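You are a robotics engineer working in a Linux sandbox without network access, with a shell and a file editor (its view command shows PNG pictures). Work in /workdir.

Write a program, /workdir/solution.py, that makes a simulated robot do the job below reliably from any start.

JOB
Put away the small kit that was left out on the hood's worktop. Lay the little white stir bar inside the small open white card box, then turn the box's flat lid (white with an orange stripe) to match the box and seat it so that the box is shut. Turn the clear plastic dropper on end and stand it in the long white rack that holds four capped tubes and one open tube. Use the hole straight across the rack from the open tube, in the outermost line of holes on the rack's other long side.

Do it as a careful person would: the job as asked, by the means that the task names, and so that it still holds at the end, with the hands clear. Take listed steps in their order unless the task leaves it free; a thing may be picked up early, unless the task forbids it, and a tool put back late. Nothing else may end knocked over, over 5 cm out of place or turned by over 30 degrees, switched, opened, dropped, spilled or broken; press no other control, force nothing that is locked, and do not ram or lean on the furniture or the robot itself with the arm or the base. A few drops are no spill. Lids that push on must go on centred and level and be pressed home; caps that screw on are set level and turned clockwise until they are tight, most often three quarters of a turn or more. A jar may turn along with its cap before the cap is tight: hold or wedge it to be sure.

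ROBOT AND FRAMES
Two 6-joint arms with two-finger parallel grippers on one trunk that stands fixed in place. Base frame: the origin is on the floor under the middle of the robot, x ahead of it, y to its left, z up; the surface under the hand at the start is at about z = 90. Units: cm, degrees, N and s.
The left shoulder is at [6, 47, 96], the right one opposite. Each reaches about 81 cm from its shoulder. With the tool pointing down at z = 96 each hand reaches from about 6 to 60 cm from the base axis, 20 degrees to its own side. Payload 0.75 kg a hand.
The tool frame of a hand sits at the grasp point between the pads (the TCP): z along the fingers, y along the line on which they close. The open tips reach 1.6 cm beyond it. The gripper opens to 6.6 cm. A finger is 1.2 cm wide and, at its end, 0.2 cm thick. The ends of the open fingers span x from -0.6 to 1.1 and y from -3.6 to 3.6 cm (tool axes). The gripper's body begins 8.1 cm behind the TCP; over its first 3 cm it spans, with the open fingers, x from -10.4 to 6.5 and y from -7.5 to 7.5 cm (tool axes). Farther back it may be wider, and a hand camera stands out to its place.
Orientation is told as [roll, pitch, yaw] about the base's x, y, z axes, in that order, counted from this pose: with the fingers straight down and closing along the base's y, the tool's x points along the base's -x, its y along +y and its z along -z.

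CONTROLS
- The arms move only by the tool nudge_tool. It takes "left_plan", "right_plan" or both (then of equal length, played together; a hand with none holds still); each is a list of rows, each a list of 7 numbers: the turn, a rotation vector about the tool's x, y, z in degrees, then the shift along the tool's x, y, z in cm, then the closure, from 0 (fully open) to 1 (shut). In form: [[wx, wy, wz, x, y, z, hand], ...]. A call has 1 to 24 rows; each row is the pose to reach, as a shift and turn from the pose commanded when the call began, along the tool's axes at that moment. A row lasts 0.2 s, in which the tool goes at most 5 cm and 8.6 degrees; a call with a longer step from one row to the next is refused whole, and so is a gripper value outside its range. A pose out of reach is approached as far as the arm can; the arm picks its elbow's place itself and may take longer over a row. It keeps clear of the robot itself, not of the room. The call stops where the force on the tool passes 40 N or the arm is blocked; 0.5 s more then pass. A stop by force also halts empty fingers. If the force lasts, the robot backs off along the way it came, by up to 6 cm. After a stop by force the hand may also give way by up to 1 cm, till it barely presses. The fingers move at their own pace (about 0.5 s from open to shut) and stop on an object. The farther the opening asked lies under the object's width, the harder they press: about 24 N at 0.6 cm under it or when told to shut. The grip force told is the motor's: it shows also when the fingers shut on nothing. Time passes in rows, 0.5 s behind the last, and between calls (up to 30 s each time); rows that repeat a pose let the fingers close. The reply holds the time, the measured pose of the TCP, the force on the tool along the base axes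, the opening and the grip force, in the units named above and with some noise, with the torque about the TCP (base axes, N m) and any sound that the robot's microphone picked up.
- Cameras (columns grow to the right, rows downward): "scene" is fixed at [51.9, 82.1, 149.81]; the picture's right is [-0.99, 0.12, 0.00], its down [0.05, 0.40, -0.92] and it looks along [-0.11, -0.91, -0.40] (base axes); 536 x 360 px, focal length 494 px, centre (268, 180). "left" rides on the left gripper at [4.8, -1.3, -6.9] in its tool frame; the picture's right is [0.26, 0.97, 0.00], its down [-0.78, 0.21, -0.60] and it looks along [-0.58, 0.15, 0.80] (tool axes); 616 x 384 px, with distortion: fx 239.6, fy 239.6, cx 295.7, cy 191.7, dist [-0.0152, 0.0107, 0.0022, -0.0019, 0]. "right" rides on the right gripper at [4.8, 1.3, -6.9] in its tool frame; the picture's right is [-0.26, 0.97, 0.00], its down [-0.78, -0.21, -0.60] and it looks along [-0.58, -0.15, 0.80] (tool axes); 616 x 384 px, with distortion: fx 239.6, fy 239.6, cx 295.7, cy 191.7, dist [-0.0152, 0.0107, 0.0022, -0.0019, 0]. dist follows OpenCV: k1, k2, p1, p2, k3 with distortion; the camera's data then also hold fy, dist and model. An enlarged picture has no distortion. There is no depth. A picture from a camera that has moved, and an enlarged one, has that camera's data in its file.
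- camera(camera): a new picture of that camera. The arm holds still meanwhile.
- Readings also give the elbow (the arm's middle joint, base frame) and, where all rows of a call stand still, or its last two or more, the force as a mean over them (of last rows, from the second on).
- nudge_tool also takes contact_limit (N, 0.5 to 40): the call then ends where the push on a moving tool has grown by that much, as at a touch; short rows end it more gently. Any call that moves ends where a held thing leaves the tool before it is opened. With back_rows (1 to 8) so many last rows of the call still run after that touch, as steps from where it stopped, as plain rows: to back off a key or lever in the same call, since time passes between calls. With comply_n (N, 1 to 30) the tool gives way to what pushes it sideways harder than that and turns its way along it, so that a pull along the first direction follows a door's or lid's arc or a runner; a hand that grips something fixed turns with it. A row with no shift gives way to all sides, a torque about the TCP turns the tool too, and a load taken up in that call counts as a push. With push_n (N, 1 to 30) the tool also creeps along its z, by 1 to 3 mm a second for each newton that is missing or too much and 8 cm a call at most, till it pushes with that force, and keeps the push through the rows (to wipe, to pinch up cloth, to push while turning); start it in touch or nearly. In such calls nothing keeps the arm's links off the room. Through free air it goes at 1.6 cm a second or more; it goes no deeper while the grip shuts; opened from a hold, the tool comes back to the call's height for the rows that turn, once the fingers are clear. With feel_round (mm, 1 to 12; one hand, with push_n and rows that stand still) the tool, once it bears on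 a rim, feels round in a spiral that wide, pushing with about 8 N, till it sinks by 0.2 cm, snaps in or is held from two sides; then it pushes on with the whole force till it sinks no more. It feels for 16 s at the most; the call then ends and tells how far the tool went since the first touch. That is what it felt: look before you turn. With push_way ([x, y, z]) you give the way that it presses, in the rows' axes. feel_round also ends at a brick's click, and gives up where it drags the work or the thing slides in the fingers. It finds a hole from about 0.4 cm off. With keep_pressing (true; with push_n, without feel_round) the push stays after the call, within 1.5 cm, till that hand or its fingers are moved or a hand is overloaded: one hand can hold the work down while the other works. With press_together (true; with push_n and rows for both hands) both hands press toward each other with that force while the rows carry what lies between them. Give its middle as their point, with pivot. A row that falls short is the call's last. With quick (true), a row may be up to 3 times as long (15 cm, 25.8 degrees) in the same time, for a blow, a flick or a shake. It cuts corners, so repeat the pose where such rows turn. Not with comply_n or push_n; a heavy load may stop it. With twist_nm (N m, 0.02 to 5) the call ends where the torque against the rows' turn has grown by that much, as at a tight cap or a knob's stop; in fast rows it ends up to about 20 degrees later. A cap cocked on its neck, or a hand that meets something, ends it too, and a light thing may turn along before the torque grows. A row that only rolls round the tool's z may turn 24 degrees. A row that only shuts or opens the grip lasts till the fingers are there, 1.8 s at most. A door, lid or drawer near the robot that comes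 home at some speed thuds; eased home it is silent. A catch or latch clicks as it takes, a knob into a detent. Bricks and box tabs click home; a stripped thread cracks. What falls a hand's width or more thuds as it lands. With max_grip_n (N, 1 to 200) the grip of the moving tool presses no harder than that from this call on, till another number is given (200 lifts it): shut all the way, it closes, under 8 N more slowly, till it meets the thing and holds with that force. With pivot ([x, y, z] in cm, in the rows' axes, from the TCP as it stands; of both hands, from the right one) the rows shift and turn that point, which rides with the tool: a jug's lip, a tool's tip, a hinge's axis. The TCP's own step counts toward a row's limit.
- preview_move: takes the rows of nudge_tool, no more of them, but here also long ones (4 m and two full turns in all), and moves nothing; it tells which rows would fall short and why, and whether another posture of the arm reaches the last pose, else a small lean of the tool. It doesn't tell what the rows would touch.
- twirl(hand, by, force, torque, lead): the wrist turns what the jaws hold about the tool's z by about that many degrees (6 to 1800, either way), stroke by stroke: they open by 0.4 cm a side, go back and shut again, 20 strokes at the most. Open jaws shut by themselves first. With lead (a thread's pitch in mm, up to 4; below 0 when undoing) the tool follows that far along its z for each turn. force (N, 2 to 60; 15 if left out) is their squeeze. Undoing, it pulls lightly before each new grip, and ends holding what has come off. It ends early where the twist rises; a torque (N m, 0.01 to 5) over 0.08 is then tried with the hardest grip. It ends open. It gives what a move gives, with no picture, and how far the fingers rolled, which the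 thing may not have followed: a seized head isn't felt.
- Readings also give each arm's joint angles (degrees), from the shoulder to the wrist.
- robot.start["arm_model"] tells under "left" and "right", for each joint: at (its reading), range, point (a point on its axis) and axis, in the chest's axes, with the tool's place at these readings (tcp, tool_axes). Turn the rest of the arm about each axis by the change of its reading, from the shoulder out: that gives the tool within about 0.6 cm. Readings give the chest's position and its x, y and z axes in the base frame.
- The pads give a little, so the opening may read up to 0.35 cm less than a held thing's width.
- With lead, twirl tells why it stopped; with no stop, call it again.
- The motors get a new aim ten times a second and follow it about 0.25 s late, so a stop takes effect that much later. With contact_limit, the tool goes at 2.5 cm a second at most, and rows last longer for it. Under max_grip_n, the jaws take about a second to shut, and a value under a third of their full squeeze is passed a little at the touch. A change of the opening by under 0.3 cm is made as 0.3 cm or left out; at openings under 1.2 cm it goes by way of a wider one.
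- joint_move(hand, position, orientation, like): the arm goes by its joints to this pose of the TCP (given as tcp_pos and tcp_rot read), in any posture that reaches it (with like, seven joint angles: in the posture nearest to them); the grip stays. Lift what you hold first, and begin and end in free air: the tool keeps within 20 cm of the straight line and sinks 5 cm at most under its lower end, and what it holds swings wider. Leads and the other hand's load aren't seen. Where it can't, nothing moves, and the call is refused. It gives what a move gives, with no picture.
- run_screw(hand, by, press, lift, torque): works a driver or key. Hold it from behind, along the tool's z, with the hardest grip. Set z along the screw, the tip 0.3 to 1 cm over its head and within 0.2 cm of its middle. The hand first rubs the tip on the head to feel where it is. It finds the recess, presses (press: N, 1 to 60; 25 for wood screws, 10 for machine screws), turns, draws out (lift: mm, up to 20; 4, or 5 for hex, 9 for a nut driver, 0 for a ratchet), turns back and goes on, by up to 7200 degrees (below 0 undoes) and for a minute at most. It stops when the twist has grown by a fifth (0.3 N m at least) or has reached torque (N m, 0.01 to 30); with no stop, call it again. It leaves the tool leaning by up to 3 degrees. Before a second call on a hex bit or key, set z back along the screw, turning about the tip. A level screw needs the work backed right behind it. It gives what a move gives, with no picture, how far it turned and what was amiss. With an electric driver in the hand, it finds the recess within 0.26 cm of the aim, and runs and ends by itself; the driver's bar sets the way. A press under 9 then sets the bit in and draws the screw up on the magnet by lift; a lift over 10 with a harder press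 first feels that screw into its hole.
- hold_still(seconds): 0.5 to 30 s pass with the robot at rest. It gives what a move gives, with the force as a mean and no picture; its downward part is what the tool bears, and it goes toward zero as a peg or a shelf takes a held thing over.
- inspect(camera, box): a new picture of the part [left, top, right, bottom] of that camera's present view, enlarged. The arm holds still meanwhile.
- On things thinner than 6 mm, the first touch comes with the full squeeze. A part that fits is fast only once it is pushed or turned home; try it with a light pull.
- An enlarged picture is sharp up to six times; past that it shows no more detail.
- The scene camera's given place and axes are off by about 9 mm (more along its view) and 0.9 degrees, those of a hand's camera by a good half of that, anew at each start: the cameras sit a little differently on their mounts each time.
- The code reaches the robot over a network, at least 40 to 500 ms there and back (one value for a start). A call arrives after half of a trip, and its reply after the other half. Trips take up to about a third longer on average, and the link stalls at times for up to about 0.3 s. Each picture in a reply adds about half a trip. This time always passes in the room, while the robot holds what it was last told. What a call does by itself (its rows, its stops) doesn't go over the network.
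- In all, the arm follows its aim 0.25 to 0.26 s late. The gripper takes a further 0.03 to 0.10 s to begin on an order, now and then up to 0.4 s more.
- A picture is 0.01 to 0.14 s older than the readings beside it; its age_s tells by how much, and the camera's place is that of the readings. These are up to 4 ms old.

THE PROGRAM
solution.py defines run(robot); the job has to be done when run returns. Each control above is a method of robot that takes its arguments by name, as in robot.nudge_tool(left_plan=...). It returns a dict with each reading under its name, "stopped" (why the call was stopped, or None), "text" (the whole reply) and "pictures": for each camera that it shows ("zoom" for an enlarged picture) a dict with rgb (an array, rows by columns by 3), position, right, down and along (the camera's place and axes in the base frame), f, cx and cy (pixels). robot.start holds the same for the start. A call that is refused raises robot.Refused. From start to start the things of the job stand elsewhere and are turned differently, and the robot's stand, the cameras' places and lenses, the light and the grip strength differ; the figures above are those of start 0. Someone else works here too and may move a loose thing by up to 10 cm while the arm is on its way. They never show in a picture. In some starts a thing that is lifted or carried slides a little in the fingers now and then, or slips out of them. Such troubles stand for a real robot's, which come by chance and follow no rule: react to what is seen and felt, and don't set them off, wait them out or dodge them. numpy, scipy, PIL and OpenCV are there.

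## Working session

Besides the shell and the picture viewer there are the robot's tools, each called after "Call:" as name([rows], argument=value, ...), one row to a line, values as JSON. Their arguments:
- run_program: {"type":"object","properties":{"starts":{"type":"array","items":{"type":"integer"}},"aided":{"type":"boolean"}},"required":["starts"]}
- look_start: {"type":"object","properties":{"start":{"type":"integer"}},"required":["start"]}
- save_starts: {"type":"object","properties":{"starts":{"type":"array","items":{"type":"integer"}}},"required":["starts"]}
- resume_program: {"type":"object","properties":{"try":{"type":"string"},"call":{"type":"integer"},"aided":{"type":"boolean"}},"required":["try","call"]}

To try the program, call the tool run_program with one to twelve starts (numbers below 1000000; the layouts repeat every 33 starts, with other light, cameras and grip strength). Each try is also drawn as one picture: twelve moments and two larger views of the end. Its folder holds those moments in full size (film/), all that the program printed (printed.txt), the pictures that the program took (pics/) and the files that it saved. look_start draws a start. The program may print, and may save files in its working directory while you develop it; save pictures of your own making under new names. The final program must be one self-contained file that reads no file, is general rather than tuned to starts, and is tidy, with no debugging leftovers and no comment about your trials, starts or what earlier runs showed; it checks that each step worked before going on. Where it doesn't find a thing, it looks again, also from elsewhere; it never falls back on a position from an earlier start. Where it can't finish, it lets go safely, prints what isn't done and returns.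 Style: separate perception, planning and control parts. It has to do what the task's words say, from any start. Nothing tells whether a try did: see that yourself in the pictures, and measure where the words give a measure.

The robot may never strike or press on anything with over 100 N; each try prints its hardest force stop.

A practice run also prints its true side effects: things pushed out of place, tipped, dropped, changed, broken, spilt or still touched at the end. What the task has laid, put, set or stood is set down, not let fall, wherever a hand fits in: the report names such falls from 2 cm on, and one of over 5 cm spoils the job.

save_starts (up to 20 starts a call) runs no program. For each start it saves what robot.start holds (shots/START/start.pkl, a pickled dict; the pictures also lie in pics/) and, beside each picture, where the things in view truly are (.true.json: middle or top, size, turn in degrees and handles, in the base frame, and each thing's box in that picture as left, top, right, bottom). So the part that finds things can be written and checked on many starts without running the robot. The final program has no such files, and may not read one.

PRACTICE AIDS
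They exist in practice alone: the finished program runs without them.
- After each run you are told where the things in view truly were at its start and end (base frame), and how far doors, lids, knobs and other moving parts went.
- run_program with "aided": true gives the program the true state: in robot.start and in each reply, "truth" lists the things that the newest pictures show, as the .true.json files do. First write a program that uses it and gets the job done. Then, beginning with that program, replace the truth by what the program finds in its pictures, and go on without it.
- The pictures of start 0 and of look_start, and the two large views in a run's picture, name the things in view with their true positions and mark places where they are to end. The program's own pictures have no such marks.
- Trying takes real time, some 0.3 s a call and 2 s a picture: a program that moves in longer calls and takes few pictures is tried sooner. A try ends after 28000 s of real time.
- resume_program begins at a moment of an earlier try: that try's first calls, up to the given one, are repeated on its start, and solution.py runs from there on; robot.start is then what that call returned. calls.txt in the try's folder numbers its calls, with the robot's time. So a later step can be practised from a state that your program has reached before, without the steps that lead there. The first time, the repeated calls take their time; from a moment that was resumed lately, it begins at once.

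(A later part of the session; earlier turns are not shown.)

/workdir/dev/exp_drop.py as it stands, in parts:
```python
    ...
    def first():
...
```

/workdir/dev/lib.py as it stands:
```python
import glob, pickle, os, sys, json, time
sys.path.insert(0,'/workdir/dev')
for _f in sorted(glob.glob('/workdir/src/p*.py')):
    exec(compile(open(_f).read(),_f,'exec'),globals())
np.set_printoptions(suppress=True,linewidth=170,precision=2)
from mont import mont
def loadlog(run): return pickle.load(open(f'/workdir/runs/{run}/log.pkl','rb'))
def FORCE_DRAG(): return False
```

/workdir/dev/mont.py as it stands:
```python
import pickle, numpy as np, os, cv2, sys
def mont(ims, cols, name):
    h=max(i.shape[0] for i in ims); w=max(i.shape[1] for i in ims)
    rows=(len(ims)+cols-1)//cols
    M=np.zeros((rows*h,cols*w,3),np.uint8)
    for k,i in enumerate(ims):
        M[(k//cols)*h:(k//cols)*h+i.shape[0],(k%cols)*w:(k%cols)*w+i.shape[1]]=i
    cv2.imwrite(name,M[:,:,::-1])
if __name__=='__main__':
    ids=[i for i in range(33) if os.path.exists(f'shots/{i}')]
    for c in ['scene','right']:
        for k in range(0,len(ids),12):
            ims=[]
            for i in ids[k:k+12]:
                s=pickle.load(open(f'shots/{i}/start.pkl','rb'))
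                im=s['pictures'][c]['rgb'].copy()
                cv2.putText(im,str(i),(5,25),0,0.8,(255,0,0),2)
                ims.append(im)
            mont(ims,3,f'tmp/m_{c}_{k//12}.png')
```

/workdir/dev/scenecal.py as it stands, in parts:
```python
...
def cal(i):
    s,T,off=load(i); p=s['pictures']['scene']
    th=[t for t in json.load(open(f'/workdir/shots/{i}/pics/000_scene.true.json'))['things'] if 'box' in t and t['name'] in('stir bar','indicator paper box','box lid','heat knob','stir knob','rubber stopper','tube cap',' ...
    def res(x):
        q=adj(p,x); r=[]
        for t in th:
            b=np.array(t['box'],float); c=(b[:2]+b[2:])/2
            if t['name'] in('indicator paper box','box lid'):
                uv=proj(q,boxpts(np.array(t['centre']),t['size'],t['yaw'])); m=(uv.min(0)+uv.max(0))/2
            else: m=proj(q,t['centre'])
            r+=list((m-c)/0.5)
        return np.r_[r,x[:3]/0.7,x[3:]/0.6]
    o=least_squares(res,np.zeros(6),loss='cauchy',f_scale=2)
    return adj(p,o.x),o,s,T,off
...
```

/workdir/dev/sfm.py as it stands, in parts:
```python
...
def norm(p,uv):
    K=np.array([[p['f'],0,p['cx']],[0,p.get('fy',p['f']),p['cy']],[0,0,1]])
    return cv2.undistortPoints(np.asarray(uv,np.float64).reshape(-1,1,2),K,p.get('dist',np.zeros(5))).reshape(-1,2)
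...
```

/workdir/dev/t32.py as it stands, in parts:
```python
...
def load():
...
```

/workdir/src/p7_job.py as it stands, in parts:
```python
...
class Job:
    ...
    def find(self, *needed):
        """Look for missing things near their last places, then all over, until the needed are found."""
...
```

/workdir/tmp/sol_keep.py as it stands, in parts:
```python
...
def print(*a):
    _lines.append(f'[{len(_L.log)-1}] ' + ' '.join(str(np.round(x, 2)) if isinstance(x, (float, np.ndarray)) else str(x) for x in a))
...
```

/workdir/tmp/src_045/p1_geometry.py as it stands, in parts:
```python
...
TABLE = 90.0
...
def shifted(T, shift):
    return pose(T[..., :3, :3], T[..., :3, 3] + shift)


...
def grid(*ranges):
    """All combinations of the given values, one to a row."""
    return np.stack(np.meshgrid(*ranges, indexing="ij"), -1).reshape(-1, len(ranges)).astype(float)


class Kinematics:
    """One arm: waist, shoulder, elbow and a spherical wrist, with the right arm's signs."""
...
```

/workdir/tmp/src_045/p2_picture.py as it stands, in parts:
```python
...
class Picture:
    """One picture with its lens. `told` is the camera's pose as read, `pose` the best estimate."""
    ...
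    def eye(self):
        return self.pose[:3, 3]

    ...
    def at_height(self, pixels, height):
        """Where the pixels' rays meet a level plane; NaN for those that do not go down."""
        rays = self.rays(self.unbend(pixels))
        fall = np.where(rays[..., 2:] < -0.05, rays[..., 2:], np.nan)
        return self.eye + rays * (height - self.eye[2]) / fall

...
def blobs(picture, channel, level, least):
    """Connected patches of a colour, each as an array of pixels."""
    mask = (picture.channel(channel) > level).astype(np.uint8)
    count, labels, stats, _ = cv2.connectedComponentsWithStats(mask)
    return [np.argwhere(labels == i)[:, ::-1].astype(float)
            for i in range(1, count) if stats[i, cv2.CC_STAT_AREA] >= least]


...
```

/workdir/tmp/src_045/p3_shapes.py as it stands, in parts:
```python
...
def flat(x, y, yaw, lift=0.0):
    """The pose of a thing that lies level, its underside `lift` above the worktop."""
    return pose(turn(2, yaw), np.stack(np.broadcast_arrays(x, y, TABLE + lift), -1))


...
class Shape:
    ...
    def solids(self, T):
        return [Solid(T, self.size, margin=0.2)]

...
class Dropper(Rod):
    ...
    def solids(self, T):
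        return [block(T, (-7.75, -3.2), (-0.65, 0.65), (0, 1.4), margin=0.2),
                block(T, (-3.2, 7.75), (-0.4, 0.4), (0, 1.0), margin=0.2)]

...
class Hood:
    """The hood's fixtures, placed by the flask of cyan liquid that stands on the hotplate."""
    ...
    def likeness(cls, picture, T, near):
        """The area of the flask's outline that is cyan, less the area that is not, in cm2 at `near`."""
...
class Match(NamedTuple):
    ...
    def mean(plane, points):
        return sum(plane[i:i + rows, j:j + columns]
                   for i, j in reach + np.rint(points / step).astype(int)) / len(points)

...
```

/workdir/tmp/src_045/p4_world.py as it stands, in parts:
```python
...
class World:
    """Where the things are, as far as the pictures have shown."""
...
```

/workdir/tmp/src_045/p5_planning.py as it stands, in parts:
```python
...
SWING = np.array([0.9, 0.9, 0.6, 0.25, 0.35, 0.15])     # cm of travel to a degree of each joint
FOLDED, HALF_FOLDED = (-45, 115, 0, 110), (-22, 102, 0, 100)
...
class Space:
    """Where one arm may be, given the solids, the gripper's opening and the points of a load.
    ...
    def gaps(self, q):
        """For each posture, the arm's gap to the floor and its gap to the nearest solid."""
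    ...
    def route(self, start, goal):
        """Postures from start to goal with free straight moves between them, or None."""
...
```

View /tmp/m.png

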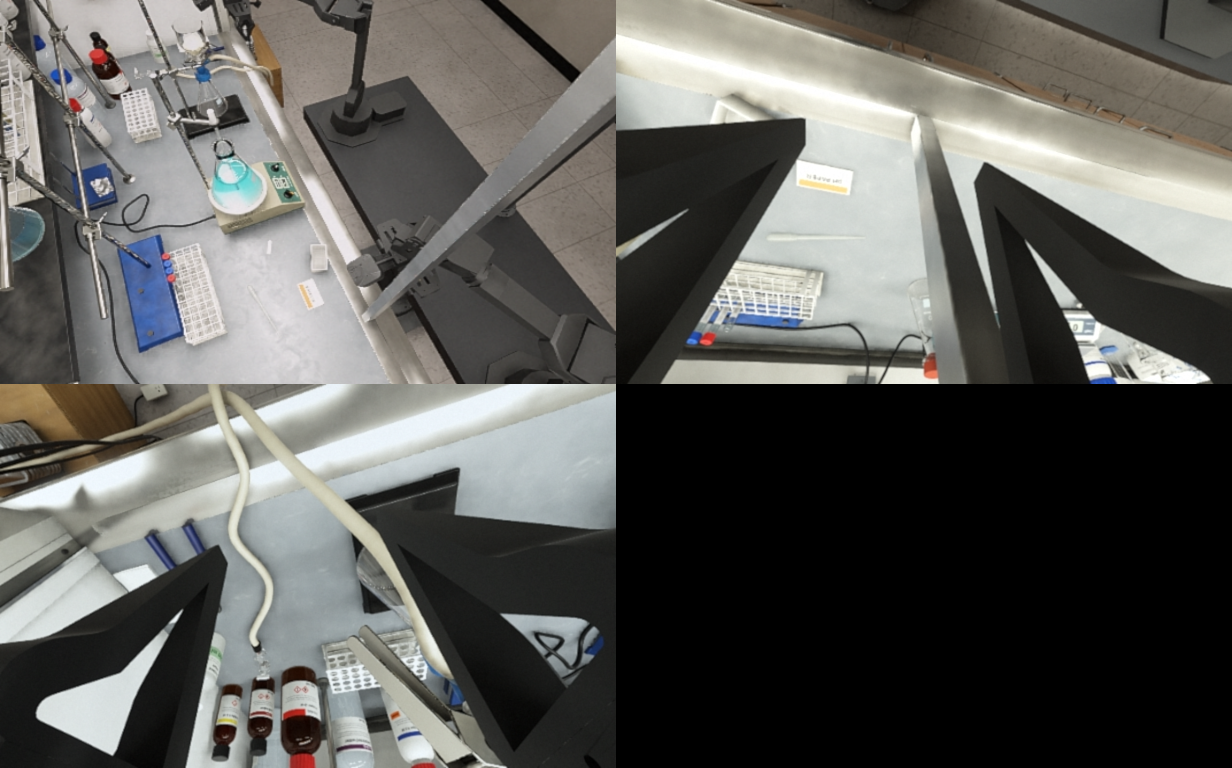

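Call:
save_starts(starts=[1000,1001,1002,1003,1004,1005,1006,1007,1008,1009,1010,1011,1012,1013,1014,1015,1016,1017,1019,1020])

```text
shots/1000: start.pkl, pics/000_scene.true.json, pics/000_right.true.json, pics/000_left.true.json
shots/1001: start.pkl, pics/000_scene.true.json, pics/000_right.true.json, pics/000_left.true.json
shots/1002: start.pkl, pics/000_scene.true.json, pics/000_right.true.json, pics/000_left.true.json
shots/1003: start.pkl, pics/000_scene.true.json, pics/000_right.true.json, pics/000_left.true.json
shots/1004: start.pkl, pics/000_scene.true.json, pics/000_right.true.json, pics/000_left.true.json
shots/1005: start.pkl, pics/000_scene.true.json, pics/000_right.true.json, pics/000_left.true.json
shots/1006: start.pkl, pics/000_scene.true.json, pics/000_right.true.json, pics/000_left.true.json
shots/1007: start.pkl, pics/000_scene.true.json, pics/000_right.true.json, pics/000_left.true.json
shots/1008: start.pkl, pics/000_scene.true.json, pics/000_right.true.json, pics/000_left.true.json
shots/1009: start.pkl, pics/000_scene.true.json, pics/000_right.true.json, pics/000_left.true.json
shots/1010: start.pkl, pics/000_scene.true.json, pics/000_right.true.json, pics/000_left.true.json
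shots/1011: start.pkl, pics/000_scene.true.json, pics/000_right.true.json, pics/000_left.true.json
shots/1012: start.pkl, pics/000_scene.true.json, pics/000_right.true.json, pics/000_left.true.json
shots/1013: start.pkl, pics/000_scene.true.json, pics/000_right.true.json, pics/000_left.true.json
shots/1014: start.pkl, pics/000_scene.true.json, pics/000_right.true.json, pics/000_left.true.json
shots/1015: start.pkl, pics/000_scene.true.json, pics/000_right.true.json, pics/000_left.true.json
shots/1016: start.pkl, pics/000_scene.true.json, pics/000_right.true.json, pics/000_left.true.json
shots/1017: start.pkl, pics/000_scene.true.json, pics/000_right.true.json, pics/000_left.true.json
shots/1019: start.pkl, pics/000_scene.true.json, pics/000_right.true.json, pics/000_left.true.json
shots/1020: start.pkl, pics/000_scene.true.json, pics/000_right.true.json, pics/000_left.true.json
```

Call:
save_starts(starts=[1021,1022,1023,1024,1025,1026,1027,1028,1029,1030,1031,1032,1033,1034,1035,1036,1037,1038,1039,1040])

```text
shots/1021: start.pkl, pics/000_scene.true.json, pics/000_right.true.json, pics/000_left.true.json
shots/1022: start.pkl, pics/000_scene.true.json, pics/000_right.true.json, pics/000_left.true.json
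shots/1023: start.pkl, pics/000_scene.true.json, pics/000_right.true.json, pics/000_left.true.json
shots/1024: start.pkl, pics/000_scene.true.json, pics/000_right.true.json, pics/000_left.true.json
shots/1025: start.pkl, pics/000_scene.true.json, pics/000_right.true.json, pics/000_left.true.json
shots/1026: start.pkl, pics/000_scene.true.json, pics/000_right.true.json, pics/000_left.true.json
shots/1027: start.pkl, pics/000_scene.true.json, pics/000_right.true.json, pics/000_left.true.json
shots/1028: start.pkl, pics/000_scene.true.json, pics/000_right.true.json, pics/000_left.true.json
shots/1029: start.pkl, pics/000_scene.true.json, pics/000_right.true.json, pics/000_left.true.json
shots/1030: start.pkl, pics/000_scene.true.json, pics/000_right.true.json, pics/000_left.true.json
shots/1031: start.pkl, pics/000_scene.true.json, pics/000_right.true.json, pics/000_left.true.json
shots/1032: start.pkl, pics/000_scene.true.json, pics/000_right.true.json, pics/000_left.true.json
shots/1033: start.pkl, pics/000_scene.true.json, pics/000_right.true.json, pics/000_left.true.json
shots/1034: start.pkl, pics/000_scene.true.json, pics/000_right.true.json, pics/000_left.true.json
shots/1035: start.pkl, pics/000_scene.true.json, pics/000_right.true.json, pics/000_left.true.json
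shots/1036: start.pkl, pics/000_scene.true.json, pics/000_right.true.json, pics/000_left.true.json
shots/1037: start.pkl, pics/000_scene.true.json, pics/000_right.true.json, pics/000_left.true.json
shots/1038: start.pkl, pics/000_scene.true.json, pics/000_right.true.json, pics/000_left.true.json
shots/1039: start.pkl, pics/000_scene.true.json, pics/000_right.true.json, pics/000_left.true.json
shots/1040: start.pkl, pics/000_scene.true.json, pics/000_right.true.json, pics/000_left.true.json
```

```bash
cd /workdir; python -c "
import json
d=json.load(open('shots/84/pics/000_scene.true.json'))
print(type(d)); print(json.dumps(d)[:1500])
print(1018%33)"
```

```text
<class 'dict'>
{"time_s": 0.0, "things": [{"name": "stir bar", "centre": [47.8, -10.7, 90.5], "size": [3.8, 1.0, 1.0], "yaw": 63.0, "tilt": 0, "foot_top_z": [90.0, 91.0], "box": [232, 225, 237, 239]}, {"name": "indicator paper box", "centre": [37.4, -2.7, 91.4], "size": [7.0, 4.0, 2.7], "yaw": 68.0, "tilt": 0, "foot_top_z": [90.0, 92.7], "box": [270, 229, 285, 255]}, {"name": "dropper", "centre": [54.8, 4.6, 90.7], "size": [15.5, 1.3, 1.4], "yaw": 100.0, "tilt": 0, "foot_top_z": [90.0, 91.4], "box": [215, 267, 243, 315]}, {"name": "sample rack front hole", "top": [65.2, -6.5, 90.5], "size": [1.7, 1.7], "yaw": -92.0}, {"name": "funnel clamp", "centre": [43.7, -67.1, 111.0], "size": [12.4, 4.8, 8.1], "yaw": -131.0, "tilt": 1, "foot_top_z": [106.8, 115.2], "box": [161, 39, 190, 60]}, {"name": "funnel adaptor", "centre": [46.2, -64.3, 107.9], "size": [5.8, 4.2, 11.8], "yaw": -131.0, "tilt": 1, "foot_top_z": [102.0, 113.9], "box": [165, 52, 184, 77]}, {"name": "filter funnel", "centre": [46.5, -63.7, 118.7], "size": [7.4, 7.3, 9.7], "yaw": -104.0, "tilt": 1, "foot_top_z": [113.8, 123.7], "box": [149, 14, 180, 56]},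 {"name": "stand clamp jaw", "centre": [47.7, -62.4, 110.9], "moves": "turns", "axis": [0.0, 0.0, -1.0], "pivot": [49.3, -62.6, 110.9], "now": 0.3, "shut_open": [0.0, 55.0], "box": [166, 59, 178, 69]}, {"name": "filter flask", "centre": [46.9, -63.6, 99.6], "size": [9.5, 9.5, 15.1], "yaw": -131.0, "tilt": 1, "foot_top_z": [91.9, 107.3], "box": [171, 75, 198, 111]}, {"name": "spare hose
28
```

```bash
cd /workdir; cat > dev/first.py <<'EOF'
from lib import *
class R: pass
STARTS=sorted(int(n) for n in os.listdir('/workdir/shots'))
def true_hood(n):
    for c in ('scene','left','right'):
        for t in json.load(open(f'/workdir/shots/{n}/pics/000_{c}.true.json'))['things']:
            if t['name']=='sample rack front hole': return flat(t['top'][0]-15.4,t['top'][1]-19.5,0.0)
def setup(n):
    r=R(); r.start=pickle.load(open(f'/workdir/shots/{n}/start.pkl','rb'))
    job=Job(r)
    hood=Hood.find(list(job.pictures.values()),3.0)
    return r,job,hood
def cached():
    f='/workdir/tmp/first.pkl'
    d=pickle.load(open(f,'rb')) if os.path.exists(f) else {}
    for n in STARTS:
        if n not in d:
            r,job,hood=setup(n)
            d[n]=dict(start={k:v for k,v in r.start.items() if k!='pictures'},hood=None if hood is None else hood.pose,true=true_hood(n),
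                      q={s:a.joints for s,a in job.arms.items()})
    pickle.dump(d,open(f,'wb')); return d
def bare(T): return [s._replace(margin=0.0) for s in Hood(T,0.0).solids()]
def dense(way):
    return np.concatenate([np.linspace(a,b,2+int(2*abs(a-b)@SWING)) for a,b in zip(way,way[1:])])
EOF
cat > /tmp/t.py <<'EOF'
from first import *
d=cached()
for n in sorted(d,key=lambda n:(n%33,n)):
    e=d[n]
    if e['true'] is None or e['hood'] is None: print(n,'none'); continue
    line=f"{n:5d} L{n%33:2d} err {(e['hood']-e['true'])[:2,3]} "
    for side in ('left','right'):
        k=Kinematics(e['start'],side); q=e['q'][side]
        w=World(None,Hood(e['hood'],3.0))
        sp=Space(k,w.solids(),2.0,6.6); tr=Space(k,bare(e['true']),2.0,6.6)
        goal=np.array([q[0],*FOLDED,np.clip(q[5],-90,90)])
        g=sp.gaps(q[None])[0,1]
        way=sp.route(q,goal)
        tg=[Space(k,[s],2.0,6.6).gaps(q[None])[0,1] for s in bare(e['true'])]
        line+=f"| {side[0]} est {g:5.1f} true {min(tg):5.1f} s{np.argmin(tg):2d} "+('NOWAY     ' if way is None else f"way{len(way)} {tr.gaps(dense(way))[:,1].min():5.1f}")
    print(line)
EOF
time dev/x /tmp/t.py
```

```text
    0 L 0 err [-1.37  0.36] | l est  11.7 true  16.5 s11 way2  16.5| r est   2.2 true   8.0 s 4 way2   8.0
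 1023 L 0 err [-0.48  0.37] | l est  12.2 true  16.5 s11 way2  16.5| r est   3.4 true   8.5 s 4 way2   8.5
    1 L 1 err [-2.87 -0.71] | l est   2.8 true   4.6 s 7 way4   3.2| r est   3.5 true   8.5 s 4 way2   7.7
 1024 L 1 err [0.67 0.49] | l est   9.9 true  13.6 s11 way2  13.6| r est   4.7 true   9.3 s 4 way2   7.9
    2 L 2 err [-0.99 -0.85] | l est  18.5 true  23.1 s11 way2  23.1| r est   6.7 true  11.1 s 4 way2  10.7
 1025 L 2 err [0.98 0.11] | l est  10.3 true  13.8 s11 way2  13.8| r est  -3.8 true  -0.2 s 4 way2  -0.2
    3 L 3 err [0.51 0.65] | l est  19.4 true  23.0 s11 way2  23.0| r est  -0.3 true   4.4 s 4 way2   4.4
 1026 L 3 err [-2.24 -0.09] | l est   9.1 true  13.9 s11 way2  13.9| r est   0.6 true   5.6 s 4 way3   5.6
    4 L 4 err [-0.05 -0.27] | l est  -3.5 true   1.2 s 7 way3   1.2| r est  11.1 true  15.3 s 0 way2  15.3
 1027 L 4 err [ 1.54 -0.05] | l est  23.1 true  27.2 s 7 way2  27.2| r est  12.4 true  15.5 s 4 way2  15.5
    5 L 5 err [ 0.18 -0.44] | l est  -4.5 true  -0.0 s 7 way4  -0.0| r est  -2.4 true   1.7 s 4 way2   1.7
 1028 L 5 err [ 0.31 -1.04] | l est  -4.8 true   0.1 s 7 way4   0.1| r est   5.4 true   8.9 s 4 way2   6.2
    6 L 6 err [-0.24 -0.56] | l est  14.0 true  18.1 s11 way2  18.1| r est  10.8 true  15.0 s 4 way2  14.6
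 1029 L 6 err [0.08 0.52] | l est  12.4 true  16.4 s11 way2  16.4| r est  -4.3 true   0.5 s 4 way2   0.5
    7 L 7 err [ 0.56 -0.73] | l est  22.8 true  26.3 s11 way2  26.3| r est   4.5 true   8.1 s 4 way2   8.1
1030 none
    8 L 8 err [-0.89 -0.27] | l est   1.5 true   5.3 s 7 way4   5.3| r est   5.3 true  10.1 s 4 way2   6.4
 1031 L 8 err [-0.03 -0.39] | l est   1.3 true   5.7 s 7 way3   5.7| r est   2.2 true   6.3 s 4 way3   5.2
    9 L 9 err [ 1.58 -2.55] | l est   0.8 true   5.5 s 7 way3   4.2| r est   7.2 true   8.8 s 4 way2   6.2
 1032 L 9 err [-0.45 -1.76] | l est  -6.2 true  -0.1 s 7 way3  -0.1| r est   7.5 true  10.8 s 4 way2   6.4
   10 L10 err [0.58 1.17] | l est  -3.5 true  -0.0 s 7 way4  -0.0| r est  -2.9 true   1.7 s 4 way2   1.7
 1000 L10 err [0.53 1.11] | l est  -3.5 true  -0.0 s 7 way4  -0.0| r est   3.6 true   8.3 s 4 way2   6.1
 1033 L10 err [-0.14  1.12] | l est  -4.2 true   0.1 s 7 way4   0.1| r est   3.1 true   8.4 s 4 way2   6.2
   11 L11 err [ 0.68 -0.63] | l est  10.2 true  13.9 s11 way2  13.9| r est   8.6 true  12.2 s 4 way2  10.8
 1001 L11 err [-0.13  0.03] | l est   9.8 true  13.9 s11 way2  13.9| r est   1.0 true   5.5 s 4 way3   5.5
 1034 L11 err [ 0.8  -0.49] | l est  19.6 true  23.1 s11 way2  23.1| r est   0.8 true   4.4 s 4 way2   4.4
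   12 L12 err [1.11 1.37] | l est  -2.8 true   0.3 s 7 way3   0.3| r est   4.3 true   8.7 s 4 way2   8.7
 1002 L12 err [0.78 2.99] | l est  -2.6 true   1.1 s 7 way3  -0.0| r est   9.6 true  14.9 s 0 way2  13.0
 1035 L12 err [1.53 2.7 ] | l est  -1.4 true   0.2 s 7 way3   0.2| r est  10.6 true  14.7 s 0 way2  13.0
   13 L13 err [-0.22  0.81] | l est   9.8 true  13.9 s11 way2  13.9| r est   7.4 true  12.7 s 4 way2  10.9
 1003 L13 err [-0.31  0.11] | l est   9.8 true  13.9 s11 way2  13.9| r est   7.3 true  12.0 s 4 way2  10.8
 1036 L13 err [ 1.4  -1.09] | l est  10.5 true  13.9 s11 way2  13.9| r est   8.9 true  12.6 s 4 way2  10.9
   14 L14 err [-2.36 -0.82] | l est  -0.1 true   2.2 s 7 way4   2.2| r est  -2.9 true   1.0 s10 way4   1.0
 1004 L14 err [-0.1  -0.69] | l est  -4.9 true  -0.1 s 7 way4  -0.1| r est   5.3 true   9.3 s 4 way2   6.2
 1037 L14 err [ 0.55 -0.88] | l est  -5.1 true   0.0 s 7 way4   0.0| r est   4.6 true   8.1 s 4 way2   6.1
   15 L15 err [-0.87  0.01] | l est  11.7 true  16.2 s11 way2  16.2| r est   7.0 true  12.1 s 4 way2  11.8
 1005 L15 err [0.57 0.82] | l est  12.6 true  16.3 s11 way2  16.3| r est   7.0 true  11.6 s 4 way2  11.5
 1038 L15 err [ 1.   -0.45] | l est  12.9 true  16.3 s11 way2  16.3| r est   1.5 true   4.9 s 4 way2   4.9
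   16 L16 err [ 0.03 -1.16] | l est  14.4 true  18.4 s11 way2  18.4| r est  11.2 true  14.8 s 4 way2  14.6
 1006 L16 err [ 0.66 -1.08] | l est  12.8 true  16.4 s11 way2  16.4| r est   4.7 true   8.0 s 4 way2   8.0
 1039 L16 err [ 0.98 -1.  ] | l est  13.0 true  16.4 s11 way2  16.4| r est   5.0 true   8.1 s 4 way2   8.1
   17 L17 err [-1.34  0.66] | l est  21.6 true  26.6 s11 way2  26.6| r est  -1.2 true   4.8 s 4 way2   4.8
 1007 L17 err [ 0.88 -0.13] | l est  13.0 true  16.4 s11 way2  16.4| r est   1.5 true   5.1 s 4 way2   5.1
 1040 L17 err [ 1.65 -1.06] | l est  23.9 true  26.6 s11 way2  26.6| r est   9.1 true  11.6 s 4 way2  11.6
   18 L18 err [-0.1   0.73] | l est  -3.4 true   0.7 s 7 way3   0.7| r est  -2.9 true   0.2 s10 way3   0.2
   84 L18 err [-0.33 -3.38] | l est  -6.0 true   1.1 s 7 NOWAY     | r est  -4.4 true   0.3 s10 way3   0.3
 1008 L18 err [-2.09  1.82] | l est  -5.4 true   1.0 s 7 way3   0.1| r est   1.6 true   8.9 s 4 way2   8.8
   19 L19 err [0.96 0.44] | l est  22.8 true  26.1 s11 way2  26.1| r est   4.2 true   8.1 s 4 way2   8.1
 1009 L19 err [1.19 0.19] | l est  13.0 true  16.3 s11 way2  16.3| r est  10.7 true  14.0 s 0 way2  14.0
   20 L20 err [ 0.38 -0.15] | l est  12.5 true  16.3 s11 way2  16.3| r est  10.4 true  14.0 s 0 way2  14.0
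 1010 L20 err [0.14 0.23] | l est  12.4 true  16.3 s11 way2  16.3| r est  10.2 true  14.0 s 0 way2  14.0
   21 L21 err [ 2.26 -2.11] | l est  17.6 true  19.9 s11 way2  19.9| r est  13.4 true  15.4 s 0 way2  15.4
 1011 L21 err [ 1.31 -1.87] | l est  -3.6 true   2.8 s 7 way4   2.7| r est  13.1 true  15.5 s 4 way2  15.5
   22 L22 err [ 0.9  -0.48] | l est   1.1 true   5.6 s 7 way4   5.6| r est   4.7 true   8.2 s 4 way2   6.1
 1012 L22 err [-0.57 -0.09] | l est  -5.0 true  -0.0 s 7 way4  -0.0| r est   3.5 true   8.4 s 4 way2   6.2
   23 L23 err [ 1.22 -1.94] | l est  10.3 true  13.8 s11 way2  13.8| r est   5.9 true   8.1 s 4 way2   7.6
 1013 L23 err [-0.02  0.72] | l est   9.8 true  13.8 s11 way2  13.8| r est   2.9 true   7.9 s 4 way2   7.6
   24 L24 err [-0.66  0.02] | l est  12.0 true  16.4 s11 way2  16.4| r est   9.7 true  14.1 s 0 way2  14.1
 1014 L24 err [ 0.58 -1.18] | l est  22.9 true  26.5 s11 way2  26.5| r est   4.8 true   8.1 s 4 way2   8.1
   25 L25 err [ 2.3  -2.34] | l est  20.6 true  23.1 s11 way2  23.1| r est   9.8 true  11.0 s 4 way2  10.7
 1015 L25 err [-0.05  0.14] | l est   9.9 true  13.9 s11 way2  13.9| r est   7.3 true  11.9 s 4 way2  10.8
   26 L26 err [0.47 0.49] | l est  12.7 true  16.4 s11 way2  16.4| r est  10.2 true  14.0 s 0 way2  14.0
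 1016 L26 err [0.89 0.05] | l est  13.0 true  16.5 s11 way2  16.5| r est   4.5 true   8.3 s 4 way2   8.3
   27 L27 err [0.74 0.06] | l est  -3.6 true   0.2 s 7 way3   0.2| r est   4.6 true   8.5 s 4 way2   8.5
 1017 L27 err [-1.07  0.08] | l est  -4.5 true   1.1 s 7 way4   1.1| r est   3.5 true   8.9 s 4 way2   8.8
   29 L29 err [ 1.75 -0.52] | l est  -2.7 true   0.9 s 7 way3   0.9| r est  12.0 true  14.7 s 0 way2  13.0
 1019 L29 err [ 0.76 -0.42] | l est  -3.3 true   1.0 s 7 way3   1.0| r est   4.8 true   8.5 s 4 way2   8.5
   30 L30 err [20.14 59.17] | l est  12.6 true  16.4 s11 way2  16.4| r est  13.5 true  -1.1 s 4 way2  -1.1
 1020 L30 err [ 0.82 -1.27] | l est  12.8 true  16.3 s11 way2  16.3| r est   8.6 true  11.6 s 4 way2  11.5
   31 L31 err [ 0.5  -1.51] | l est  -4.7 true   0.0 s 7 way4   0.0| r est   7.4 true  10.4 s 4 way2   6.4
 1021 L31 err [-0.33 -1.17] | l est  -5.1 true   0.0 s 7 way4   0.0| r est   6.7 true  10.4 s 4 way2   6.4
   32 L32 err [-1.13 -1.53] | l est   7.4 true  11.3 s 4 way2  11.3| r est  11.5 true  16.1 s10 way2  16.1
 1022 L32 err [-0.82  0.43] | l est   5.0 true   8.8 s 7 way2   7.2| r est  13.5 true  16.1 s10 way2  16.1
real	1m10.787s
user	1m10.023s
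sys	0m0.254s
```

```bash
cd /workdir; cat > /tmp/t.py <<'EOF'
from first import *
from PIL import Image
d=cached()
for n in (30,1030): print(n,None if d[n]['hood'] is None else d[n]['hood'][:3,3],None if d[n]['true'] is None else d[n]['true'][:3,3])
ims=[cv2.resize(np.array(Image.open(f'/workdir/shots/{n}/pics/000_{c}.png').convert('RGB')),(536,360)) for n in (30,1030) for c in ('scene','left','right')]
mont(ims,3,'/tmp/m.png')
EOF
dev/x /tmp/t.py; ls runs | grep -E "start(30|63)$"; cat runs/*start30/printed.txt | tail -20
```

```text
30 [69.94 28.17 90.  ] [ 49.8 -31.   90. ]
1030 [ 49.67 -36.47  90.  ] None
027_start30
043_start63
[83] Trying again: the stir bar is not in the box. cpu 46s calls 289
```

View /tmp/m.png

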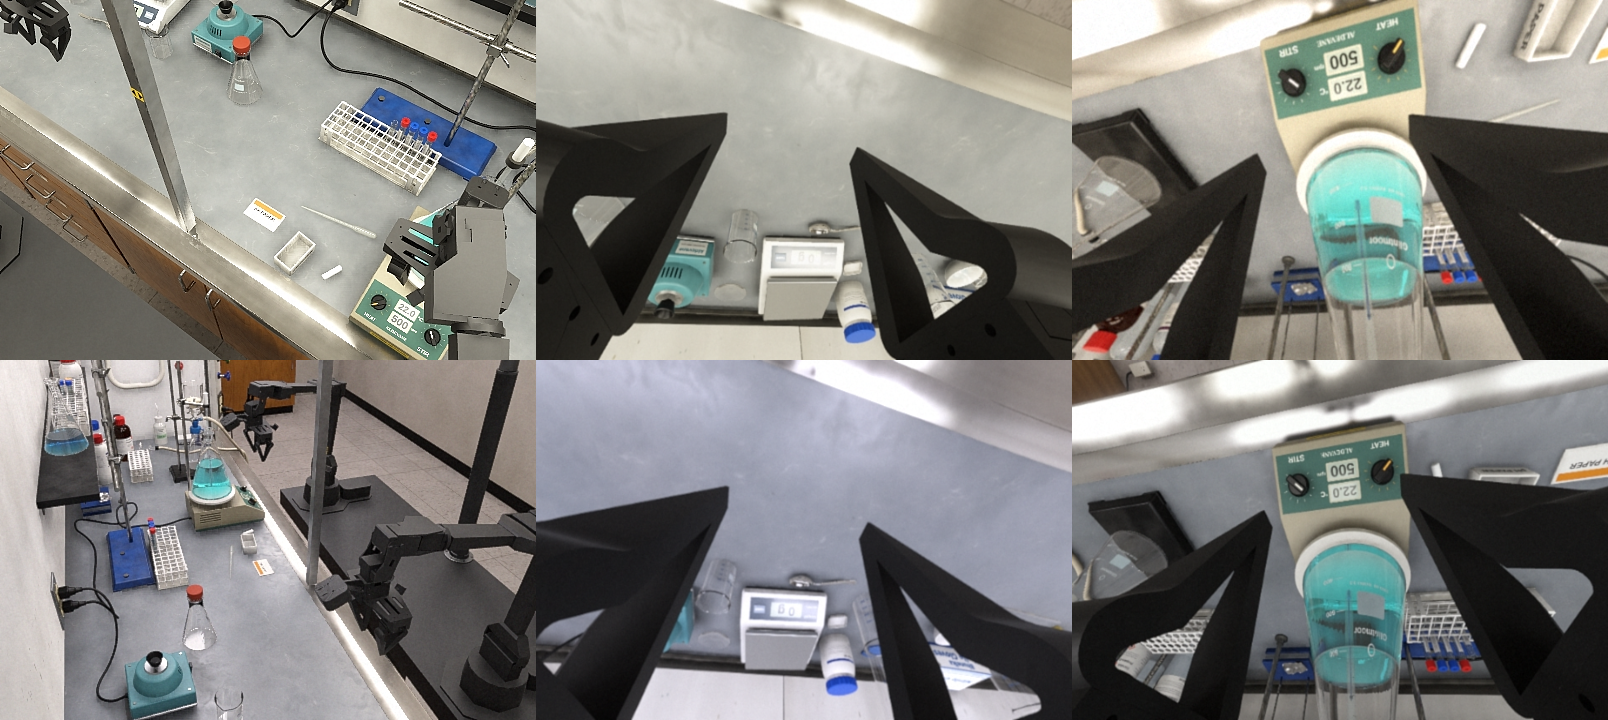

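```bash
cd /workdir; sed -n 1,130p src/p2_picture.py; cat src/p1_geometry.py | sed -n 60,151p
```

```text
# ----------------------------------------------------------------------------------------------
# Perception 1: pictures, and straight edges in them
# ----------------------------------------------------------------------------------------------

NOWHERE = -3e4


class Picture:
    """One picture with its lens. `told` is the camera's pose as read, `pose` the best estimate."""

    def __init__(self, data):
        self.rgb = data["rgb"].astype(np.float32)
        self.height, self.width = self.rgb.shape[:2]
        self.focal = np.array([data["f"], data.get("fy", data["f"])], float)
        self.centre = np.array([data["cx"], data["cy"]], float) - 0.5
        self.distortion = np.array(data.get("dist", np.zeros(5)), float)
        axes = np.stack([data["right"], data["down"], data["along"]], 1)
        self.told = pose(Rotation.from_matrix(axes).as_matrix(), data["position"])
        self.pose = self.told
        self.view = None
        self.channels = {}
        dark = self.channel("bright") < 0.4 * np.percentile(self.channel("bright"), 80)
        dark = (dark & (np.ptp(self.rgb, axis=2) < 40)).astype(np.uint8)
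        dark = cv2.morphologyEx(dark, cv2.MORPH_OPEN, np.ones((5, 5)))
        self.free = 1.0 - cv2.dilate(dark, np.ones((5, 5))).astype(np.float32)

    def without(self, clouds):
        """A copy in which the outlines of these point clouds count as hidden."""
        other = copy.copy(self)
        other.free = self.free.copy()
        for cloud in clouds:
            pixels = self.project(cloud)
            pixels = pixels[pixels[:, 0] > NOWHERE]
            if len(pixels) > 2:
                cv2.fillConvexPoly(other.free, cv2.convexHull(np.rint(pixels).astype(np.int32)), 0)
        return other

    def through(self, window):
        """A copy in which all outside the outline of this point cloud counts as hidden."""
        other = copy.copy(self)
        other.free = self.free - self.without([window]).free
        return other

    @property
    def eye(self):
        return self.pose[:3, 3]

    def channel(self, name):
        if name not in self.channels:
            r, g, b = cv2.split(cv2.GaussianBlur(self.rgb, (0, 0), 0.7))
            self.channels[name] = {
                "bright": lambda: (r + g + b) / 3,
                "lime": lambda: cv2.GaussianBlur(3 * g - r - 2 * b, (0, 0), 1.0),
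                "pale": lambda: (r + g + b) / 3 + 2 * ((r + g) / 2 - b),
                "orange": lambda: np.minimum(r - b, 2.5 * (g - b)),
                "red": lambda: r - np.maximum(g, b),
                "blue": lambda: b - np.maximum(r, g),
                "cyan": lambda: np.minimum(g, b) - r,
            }[name]()
        return self.channels[name]

    def plane(self, points):
        """Points of the room on the camera's ideal image plane."""
        local = (np.asarray(points, float) - self.eye) @ self.pose[:3, :3]
        return local[..., :2] / np.where(local[..., 2:] > 0.5, local[..., 2:], np.nan)

    def pixel(self, plane):
        k1, k2, p1, p2, k3 = self.distortion
        x, y = plane[..., 0], plane[..., 1]
        r2 = x * x + y * y
        gain = 1 + r2 * (k1 + r2 * (k2 + r2 * k3))
        bent = np.stack([x * gain + 2 * p1 * x * y + p2 * (r2 + 2 * x * x),
                         y * gain + p1 * (r2 + 2 * y * y) + 2 * p2 * x * y], -1)
        return np.where(r2[..., None] < 6, bent * self.focal + self.centre, NOWHERE)

    def unbend(self, pixels):
        lens = np.array([[self.focal[0], 0, self.centre[0]], [0, self.focal[1], self.centre[1]],
                         [0, 0, 1]])
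        pixels = np.asarray(pixels, float)
        return cv2.undistortPoints(pixels.reshape(-1, 1, 2), lens,
                                   self.distortion).reshape(pixels.shape)

    def project(self, points):
        return self.pixel(self.plane(points))

    def rays(self, plane):
        return unit(np.concatenate([plane, np.ones_like(plane[..., :1])], -1) @ self.pose[:3, :3].T)

    def at_height(self, pixels, height):
        """Where the pixels' rays meet a level plane; NaN for those that do not go down."""
        rays = self.rays(self.unbend(pixels))
        fall = np.where(rays[..., 2:] < -0.05, rays[..., 2:], np.nan)
        return self.eye + rays * (height - self.eye[2]) / fall

    def scale(self, points):
        """Pixels to the cm at these points."""
        depth = (np.asarray(points, float) - self.eye) @ self.pose[:3, 2]
        return self.focal[0] / np.maximum(depth, 0.5)

    def sample(self, image, pixels, outside=None):
        flat = np.reshape(pixels, (-1, 2)).astype(np.float32)
        count = len(flat)
        flat = np.resize(flat, (-(-count // 1024), 1024, 2))
        border = cv2.BORDER_REPLICATE if outside is None else cv2.BORDER_CONSTANT
        values = cv2.remap(image, flat, None, cv2.INTER_LINEAR, borderMode=border,
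                           borderValue=outside or 0)
        return values.ravel()[:count].reshape(np.shape(pixels)[:-1])

    def shows(self, points):
        """Which points lie inside the picture and not behind the dark parts of the robot."""
        return self.sample(self.free, self.project(points), outside=0) > 0.99

    def glared(self, points):
        """Whether the picture is so bright at these points that white things would hardly show."""
        pixels = self.project(points[self.shows(points)])
        return len(pixels) > 0 and np.mean(self.sample(self.channel("bright"), pixels) > 235) > 0.3


class Edge(NamedTuple):
    """A straight edge of a model: the channel falls from `inside` of it to `outside`."""
    start: np.ndarray
    end: np.ndarray
    outward: np.ndarray
    channel: str = "bright"
    slack: float = 0.02
    ridge: float = 0.0
    reach: float = 1.0
    least: float = 1.5

    def moved(self, T):
    twist = np.asarray(twist, float)
    return pose(from_rotvec(twist[..., 3:]) @ T[..., :3, :3], T[..., :3, 3] + twist[..., :3])


def shifted(T, shift):
    return pose(T[..., :3, :3], T[..., :3, 3] + shift)


def difference(A, B):
    """The twist that displaces B to A."""
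    rotation = A[..., :3, :3] @ np.swapaxes(B[..., :3, :3], -1, -2)
    return np.concatenate([A[..., :3, 3] - B[..., :3, 3], to_rotvec(rotation)], -1)


def heading(vector):
    return np.degrees(np.arctan2(vector[..., 1], vector[..., 0]))


def tilt(T):
    return np.degrees(np.arccos(np.clip(T[..., 2, 2], -1, 1)))


def wrap(angle, period=360.0):
    return (angle + period / 2) % period - period / 2


def grid(*ranges):
    """All combinations of the given values, one to a row."""
    return np.stack(np.meshgrid(*ranges, indexing="ij"), -1).reshape(-1, len(ranges)).astype(float)


class Kinematics:
    """One arm: waist, shoulder, elbow and a spherical wrist, with the right arm's signs."""

    JOINTS = [0, 1, 3, 4, 5, 6]

    def __init__(self, start, side):
        model = start["arm_model"][side]
        at, point, axis = (np.array(model[key], float)[self.JOINTS] for key in ("at", "point", "axis"))
        upper, fore, hand = point[2] - point[1], point[4] - point[2], model["tcp"] - point[4]
        self.side = side
        self.shoulder = point[1] + np.round(start["chest position"], 1)
        self.lengths = np.linalg.norm([upper, fore, hand], axis=1)
        self.signs = np.sign([axis[0, 2], 1, 1, axis[3] @ fore, 1, axis[5] @ hand])
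        outward = turn(2, at[0] * self.signs[0])[:, 0]
        self.crank = np.degrees(np.arctan2(upper @ outward, upper[2])) - at[1]

    def joints(self, reading):
        return np.array(reading[self.side + "_joint angles"], float)[self.JOINTS] * self.signs

    def chain(self, q):
        """The elbow's place, the forearm's pose at the wrist, and the tool's pose."""
        q = np.asarray(q, float)
        waist = turn(2, q[..., 0])
        elbow = self.shoulder + self.lengths[0] * (waist @ turn(1, q[..., 1] + self.crank))[..., 2]
        fore = waist @ turn(1, q[..., 1] + q[..., 2]) @ turn(2, q[..., 3])
        wrist = elbow + self.lengths[1] * fore[..., 2]
        tool = fore @ turn(1, q[..., 4]) @ turn(2, q[..., 5])
        return elbow, pose(fore, wrist), pose(tool, wrist + self.lengths[2] * tool[..., 2])

    def forward(self, q):
        return self.chain(q)[2]

    def solve(self, T, flip=False):
        """Joint angles, elbow up, for tool poses; NaN where they are out of reach."""
        upper, fore, hand = self.lengths
        wrist = T[..., :3, 3] - hand * T[..., :3, 2] - self.shoulder
        cosine = ((wrist ** 2).sum(-1) - upper ** 2 - fore ** 2) / (2 * upper * fore)
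        bend = np.arccos(np.where(abs(cosine) < 1, cosine, np.nan))
        lean = (np.arctan2(np.hypot(wrist[..., 0], wrist[..., 1]), wrist[..., 2])
                - np.arctan2(fore * np.sin(bend), upper + fore * np.cos(bend)))
        q = [heading(wrist), np.degrees(lean) - self.crank, np.degrees(bend) + self.crank]
        M = np.swapaxes(turn(2, q[0]) @ turn(1, q[1] + q[2]), -1, -2) @ T[..., :3, :3]
        s = -1.0 if flip else 1.0
        q += [np.degrees(np.arctan2(s * M[..., 1, 2], s * M[..., 0, 2])),
              s * np.degrees(np.arccos(np.clip(M[..., 2, 2], -1, 1))),
              np.degrees(np.arctan2(s * M[..., 2, 1], -s * M[..., 2, 0]))]
        return np.stack(q, -1)

    def gravity(self, q):
        """The links' weight as a torque on each joint (N m, roughly)."""
        elbow, fore, tool = self.chain(q)
        wrist = fore[..., :3, 3]
        side = turn(2, np.asarray(q)[..., 0])[..., 1]
        weights = [(8.0, (self.shoulder + elbow) / 2), (7.5, (elbow + wrist) / 2),
                   (9.0, (wrist + tool[..., :3, 3]) / 2)]
        joints = [(self.shoulder, side, 0), (elbow, side, 1),
                  (wrist, fore[..., :3, 2], 2), (wrist, fore[..., :3, 1], 2)]
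        torques = [sum((np.cross(at - origin, -w * UP) * axis).sum(-1) for w, at in weights[first:])
                   for origin, axis, first in joints]
        none = np.zeros_like(torques[0])
        return np.stack([none, *torques, none], -1) / 100
```

```bash
cd /workdir; cat > /tmp/t.py <<'EOF'
from first import *
d=cached()
for n in sorted(d,key=lambda n:(n%33,n)):
    e=d[n]
    st=pickle.load(open(f'/workdir/shots/{n}/start.pkl','rb'))
    pics=[Picture(st['pictures'][c]) for c in ('scene','left','right')]
    true=e['true'] if e['true'] is not None else e['hood']
    starts=[]
    for p in pics:
        for blob in blobs(p,"cyan",30,200):
            x,y,_=p.at_height(blob.mean(0),TABLE+14)
            starts+=[flat(x,y,0.0)] if 25<x<65 and abs(y)<80 else []
    res=[]
    for start in starts:
        T=start
        for step in (3, 3, 1.5, 1.5, 0.7, 0.7, 0.3, 0.3):
            T = max(shifted(T, step * grid([0, -1, 1], [0, -1, 1], [0])), key=lambda T: sum(Hood.likeness(p,T,start) for p in pics))
        res.append((np.linalg.norm((T-true)[:2,3]),[round(float(Hood.likeness(p,T,T))) for p in pics],T[:2,3]))
    good=[r for r in res if r[0]<6]; bad=[r for r in res if r[0]>=6]
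    f=lambda l: max(l,key=lambda r:sum(r[1]))[1:] if l else None
    print(n,pics[0].eye.round(),'good',f(good)[0] if good else None,'bad',f(bad))
EOF
time dev/x /tmp/t.py
```

```text
0 [ 52.  82. 150.] good [48, 0, 89] bad ([-42, -2, 0], array([60.59, 33.85]))
1023 [ 42.  65. 171.] good [93, 0, 149] bad ([-10, 0, 41], array([ 42.08, -33.52]))
1 [ 65. -69. 192.] good [72, 0, 67] bad ([56, -70, 0], array([66.53, 24.62]))
1024 [ 52.  64. 174.] good [133, 0, 75] bad ([0, 17, 0], array([58.69, 36.07]))
2 [ 17.  72. 165.] good [123, 0, 89] bad ([70, 11, 0], array([63.56, 33.72]))
1025 [-19. -44. 148.] good [76, 0, 135] bad ([18, -9, 0], array([60.85, 19.04]))
3 [ 75. -42. 162.] good [97, 0, 125] bad ([0, 0, 12], array([ 50.81, -84.02]))
1026 [ 66.  65. 166.] good [130, 0, 73] bad ([43, -37, 0], array([70.21, 33.19]))
4 [ 82.  34. 159.] good [120, 0, 125] bad ([0, -11, 0], array([68.5 , 36.39]))
1027 [ 65.  76. 159.] good [128, 0, 165] bad ([-34, 9, 0], array([65.11, 36.39]))
5 [ 71.  25. 169.] good [114, 0, 131] bad ([-14, 0, 0], array([ 43.18, -69.54]))
1028 [ 73.  22. 170.] good [142, 0, 125] bad ([-1, 0, 31], array([ 68.39, -43.47]))
6 [ 73.  78. 157.] good [94, 0, 72] bad ([42, 0, -9], array([ 44.05, -39.96]))
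1029 [ 55.  60. 172.] good [128, 0, 130] bad ([0, 22, 0], array([61.6 , 34.03]))
7 [-11. -21. 166.] good [19, 0, 117] bad ([-25, 0, 0], array([63.79, 23.17]))
1030 [ 77. 102. 173.] good [92, 0, 133] bad ([-99, 4, 0], array([64.4, 32.6]))
8 [ 76. -29. 161.] good [122, 0, 87] bad ([-11, 21, 0], array([66.23, 44.18]))
1031 [ 73.  59. 150.] good [117, 0, 85] bad ([0, 28, 0], array([60.22, 41.01]))
9 [-49.  82. 210.] good [66, 0, 122] bad ([75, -17, 0], array([63.47, 45.29]))
1032 [ 72.  45. 158.] good [75, 0, 97] bad ([0, 14, 0], array([51.82, 35.2 ]))
10 [ 74.  34. 162.] good [113, 0, 135] bad ([0, 27, 0], array([55.26, 37.4 ]))
1000 [ 71.  34. 165.] good [120, 0, 137] bad ([0, 20, 0], array([53.67, 35.57]))
1033 [ 55.  58. 153.] good [119, 1, 99] bad ([-65, -1, 98], array([ 53.55, -23.24]))
11 [ 73.  59. 170.] good [133, 0, 71] bad ([23, 0, 57], array([ 50.52, -38.49]))
1001 [ 14.  64. 169.] good [132, 0, 88] bad ([26, 0, -2], array([63.94, -4.21]))
1034 [ 19.  61. 171.] good [112, 0, 127] bad ([12, 24, 0], array([60.87, 33.21]))
12 [ 78.  19. 168.] good [128, -2, 141] bad ([13, 0, 0], array([ 48.04, -72.4 ]))
1002 [ 39.  64. 144.] good [109, 0, 170] bad ([21, 0, 60], array([ 43.67, -20.62]))
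1035 [ 79.  26. 166.] good [65, 0, 124] bad ([0, 10, 0], array([55.28, 30.44]))
13 [ 61.  72. 168.] good [83, 0, 39] bad ([31, -46, 0], array([69.35, 34.03]))
1003 [ 30.  79. 166.] good [123, 0, 52] bad ([-22, 11, 0], array([61.12, 33.57]))
1036 [ 51.  72. 172.] good [114, 0, 48] bad ([-2, 9, 0], array([62.84, 32.91]))
14 [-41.  60. 226.] good [128, 0, 0] bad ([92, -20, 0], array([63.98, 44.22]))
1004 [ 52.  61. 150.] good [122, -1, 141] bad ([0, 22, 0], array([53.36, 35.65]))
1037 [ 61.  51. 158.] good [128, 0, 139] bad ([0, 22, 0], array([52.46, 34.67]))
15 [ 43. -49. 163.] good [7, 0, 98] bad ([-74, -32, 0], array([70.31, 37.14]))
1005 [ 58.  62. 175.] good [124, 0, 85] bad ([0, 15, 0], array([62.  , 37.45]))
1038 [ 53.  82. 148.] good [120, 0, 96] bad ([-22, 18, 0], array([64.98, 37.48]))
16 [ 67. -49. 164.] good [13, 0, 126] bad ([30, -8, -7], array([73.67, 24.48]))
1006 [ 58. -36. 178.] good [22, 0, 132] bad ([31, -6, 0], array([72.23, 25.02]))
1039 [ 69.  79. 149.] good [84, 0, 156] bad ([-76, 19, 0], array([64.  , 33.66]))
17 [ 76.  70. 155.] good [119, 0, 84] bad None
1007 [ 70. -45. 171.] good [94, 0, 151] bad ([15, 2, 0], array([59.27, 27.97]))
1040 [ 54. -55. 166.] good [14, 0, 150] bad None
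18 [ 18. -89. 175.] good [135, -4, 0] bad ([-92, 25, 0], array([59.67, 30.36]))
84 [ 52.  21. 183.] good [75, 0, 0] bad ([-91, -3, 0], array([ 44.18, -11.74]))
1008 [ 46.  61. 150.] good [109, 0, 84] bad None
19 [ 78. 102. 175.] good [131, 0, 140] bad ([-93, 22, 0], array([58.76, 31.88]))
1009 [ 41. -52. 167.] good [17, 0, 67] bad ([-100, 0, 17], array([58.27, 16.2 ]))
20 [ 68.  81. 151.] good [40, 0, 46] bad ([-61, 3, 0], array([69.25, 33.58]))
1010 [ 80.  76. 149.] good [69, 0, 115] bad ([-53, 14, 0], array([67.27, 33.98]))
21 [ 16.  58. 175.] good [15, 0, 114] bad ([79, -15, 0], array([74.2 , 37.44]))
1011 [ 25.  52. 152.] good [53, 0, 167] bad ([-7, 0, 11], array([ 42.29, -28.85]))
22 [ 16. -48. 156.] good [154, 0, 108] bad ([41, 0, 59], array([ 51.4 , -23.05]))
1012 [ 54.  45. 165.] good [125, 0, 77] bad ([0, 23, 0], array([55.24, 36.02]))
23 [ 72.  57. 170.] good [118, 0, 163] bad ([-6, 0, 145], array([ 51.64, -35.91]))
1013 [ 56.  78. 158.] good [127, 0, 115] bad ([12, -77, 0], array([67.25, 43.95]))
24 [ 45. -47. 171.] good [24, 0, 61] bad ([-72, 2, 0], array([66.64, 27.9 ]))
1014 [ 31.  80. 154.] good [78, 0, 134] bad ([25, 0, 0], array([71.06, -2.39]))
25 [ 76.  47. 176.] good [106, 0, 122] bad ([0, 31, 0], array([60.54, 35.53]))
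1015 [ 68. -41. 169.] good [91, 0, 51] bad ([-133, 13, 0], array([56.68, 35.54]))
26 [ 63.  75. 160.] good [112, 0, 86] bad ([22, -50, 0], array([72.8 , 37.64]))
1016 [ 78.  58. 166.] good [113, 0, 125] bad ([-3, 7, 0], array([70.67, 33.39]))
27 [ 82. -40. 160.] good [120, 0, 160] bad ([-45, 22, 0], array([55.19, 28.78]))
1017 [ 80. -30. 166.] good [89, 0, 104] bad None
29 [ 16. -50. 161.] good [137, -1, 169] bad ([54, 0, 36], array([ 44.03, -28.13]))
1019 [ 55.  51. 155.] good [129, -1, 141] bad ([0, -28, 0], array([52.7 , 31.87]))
30 [  7. -27. 176.] good [-64, 0, 112] bad ([49, -2, 0], array([69.94, 28.17]))
1020 [ 66.  75. 160.] good [124, 0, 71] bad ([-34, 0, 0], array([69.73, 38.81]))
31 [ 31.  53. 162.] good [113, 0, 70] bad ([0, 18, 0], array([53.57, 34.1 ]))
1021 [ 38.  53. 162.] good [133, 0, 79] bad ([0, 13, 0], array([53.13, 33.17]))
32 [ 61.  62. 177.] good [67, 83, 0] bad ([0, -4, 0], array([49.15, 61.53]))
1022 [ 74.  53. 179.] good [129, 25, 0] bad ([0, 0, 22], array([ 55.12, -24.7 ]))
real	0m21.953s
user	0m21.856s
sys	0m0.385s
```

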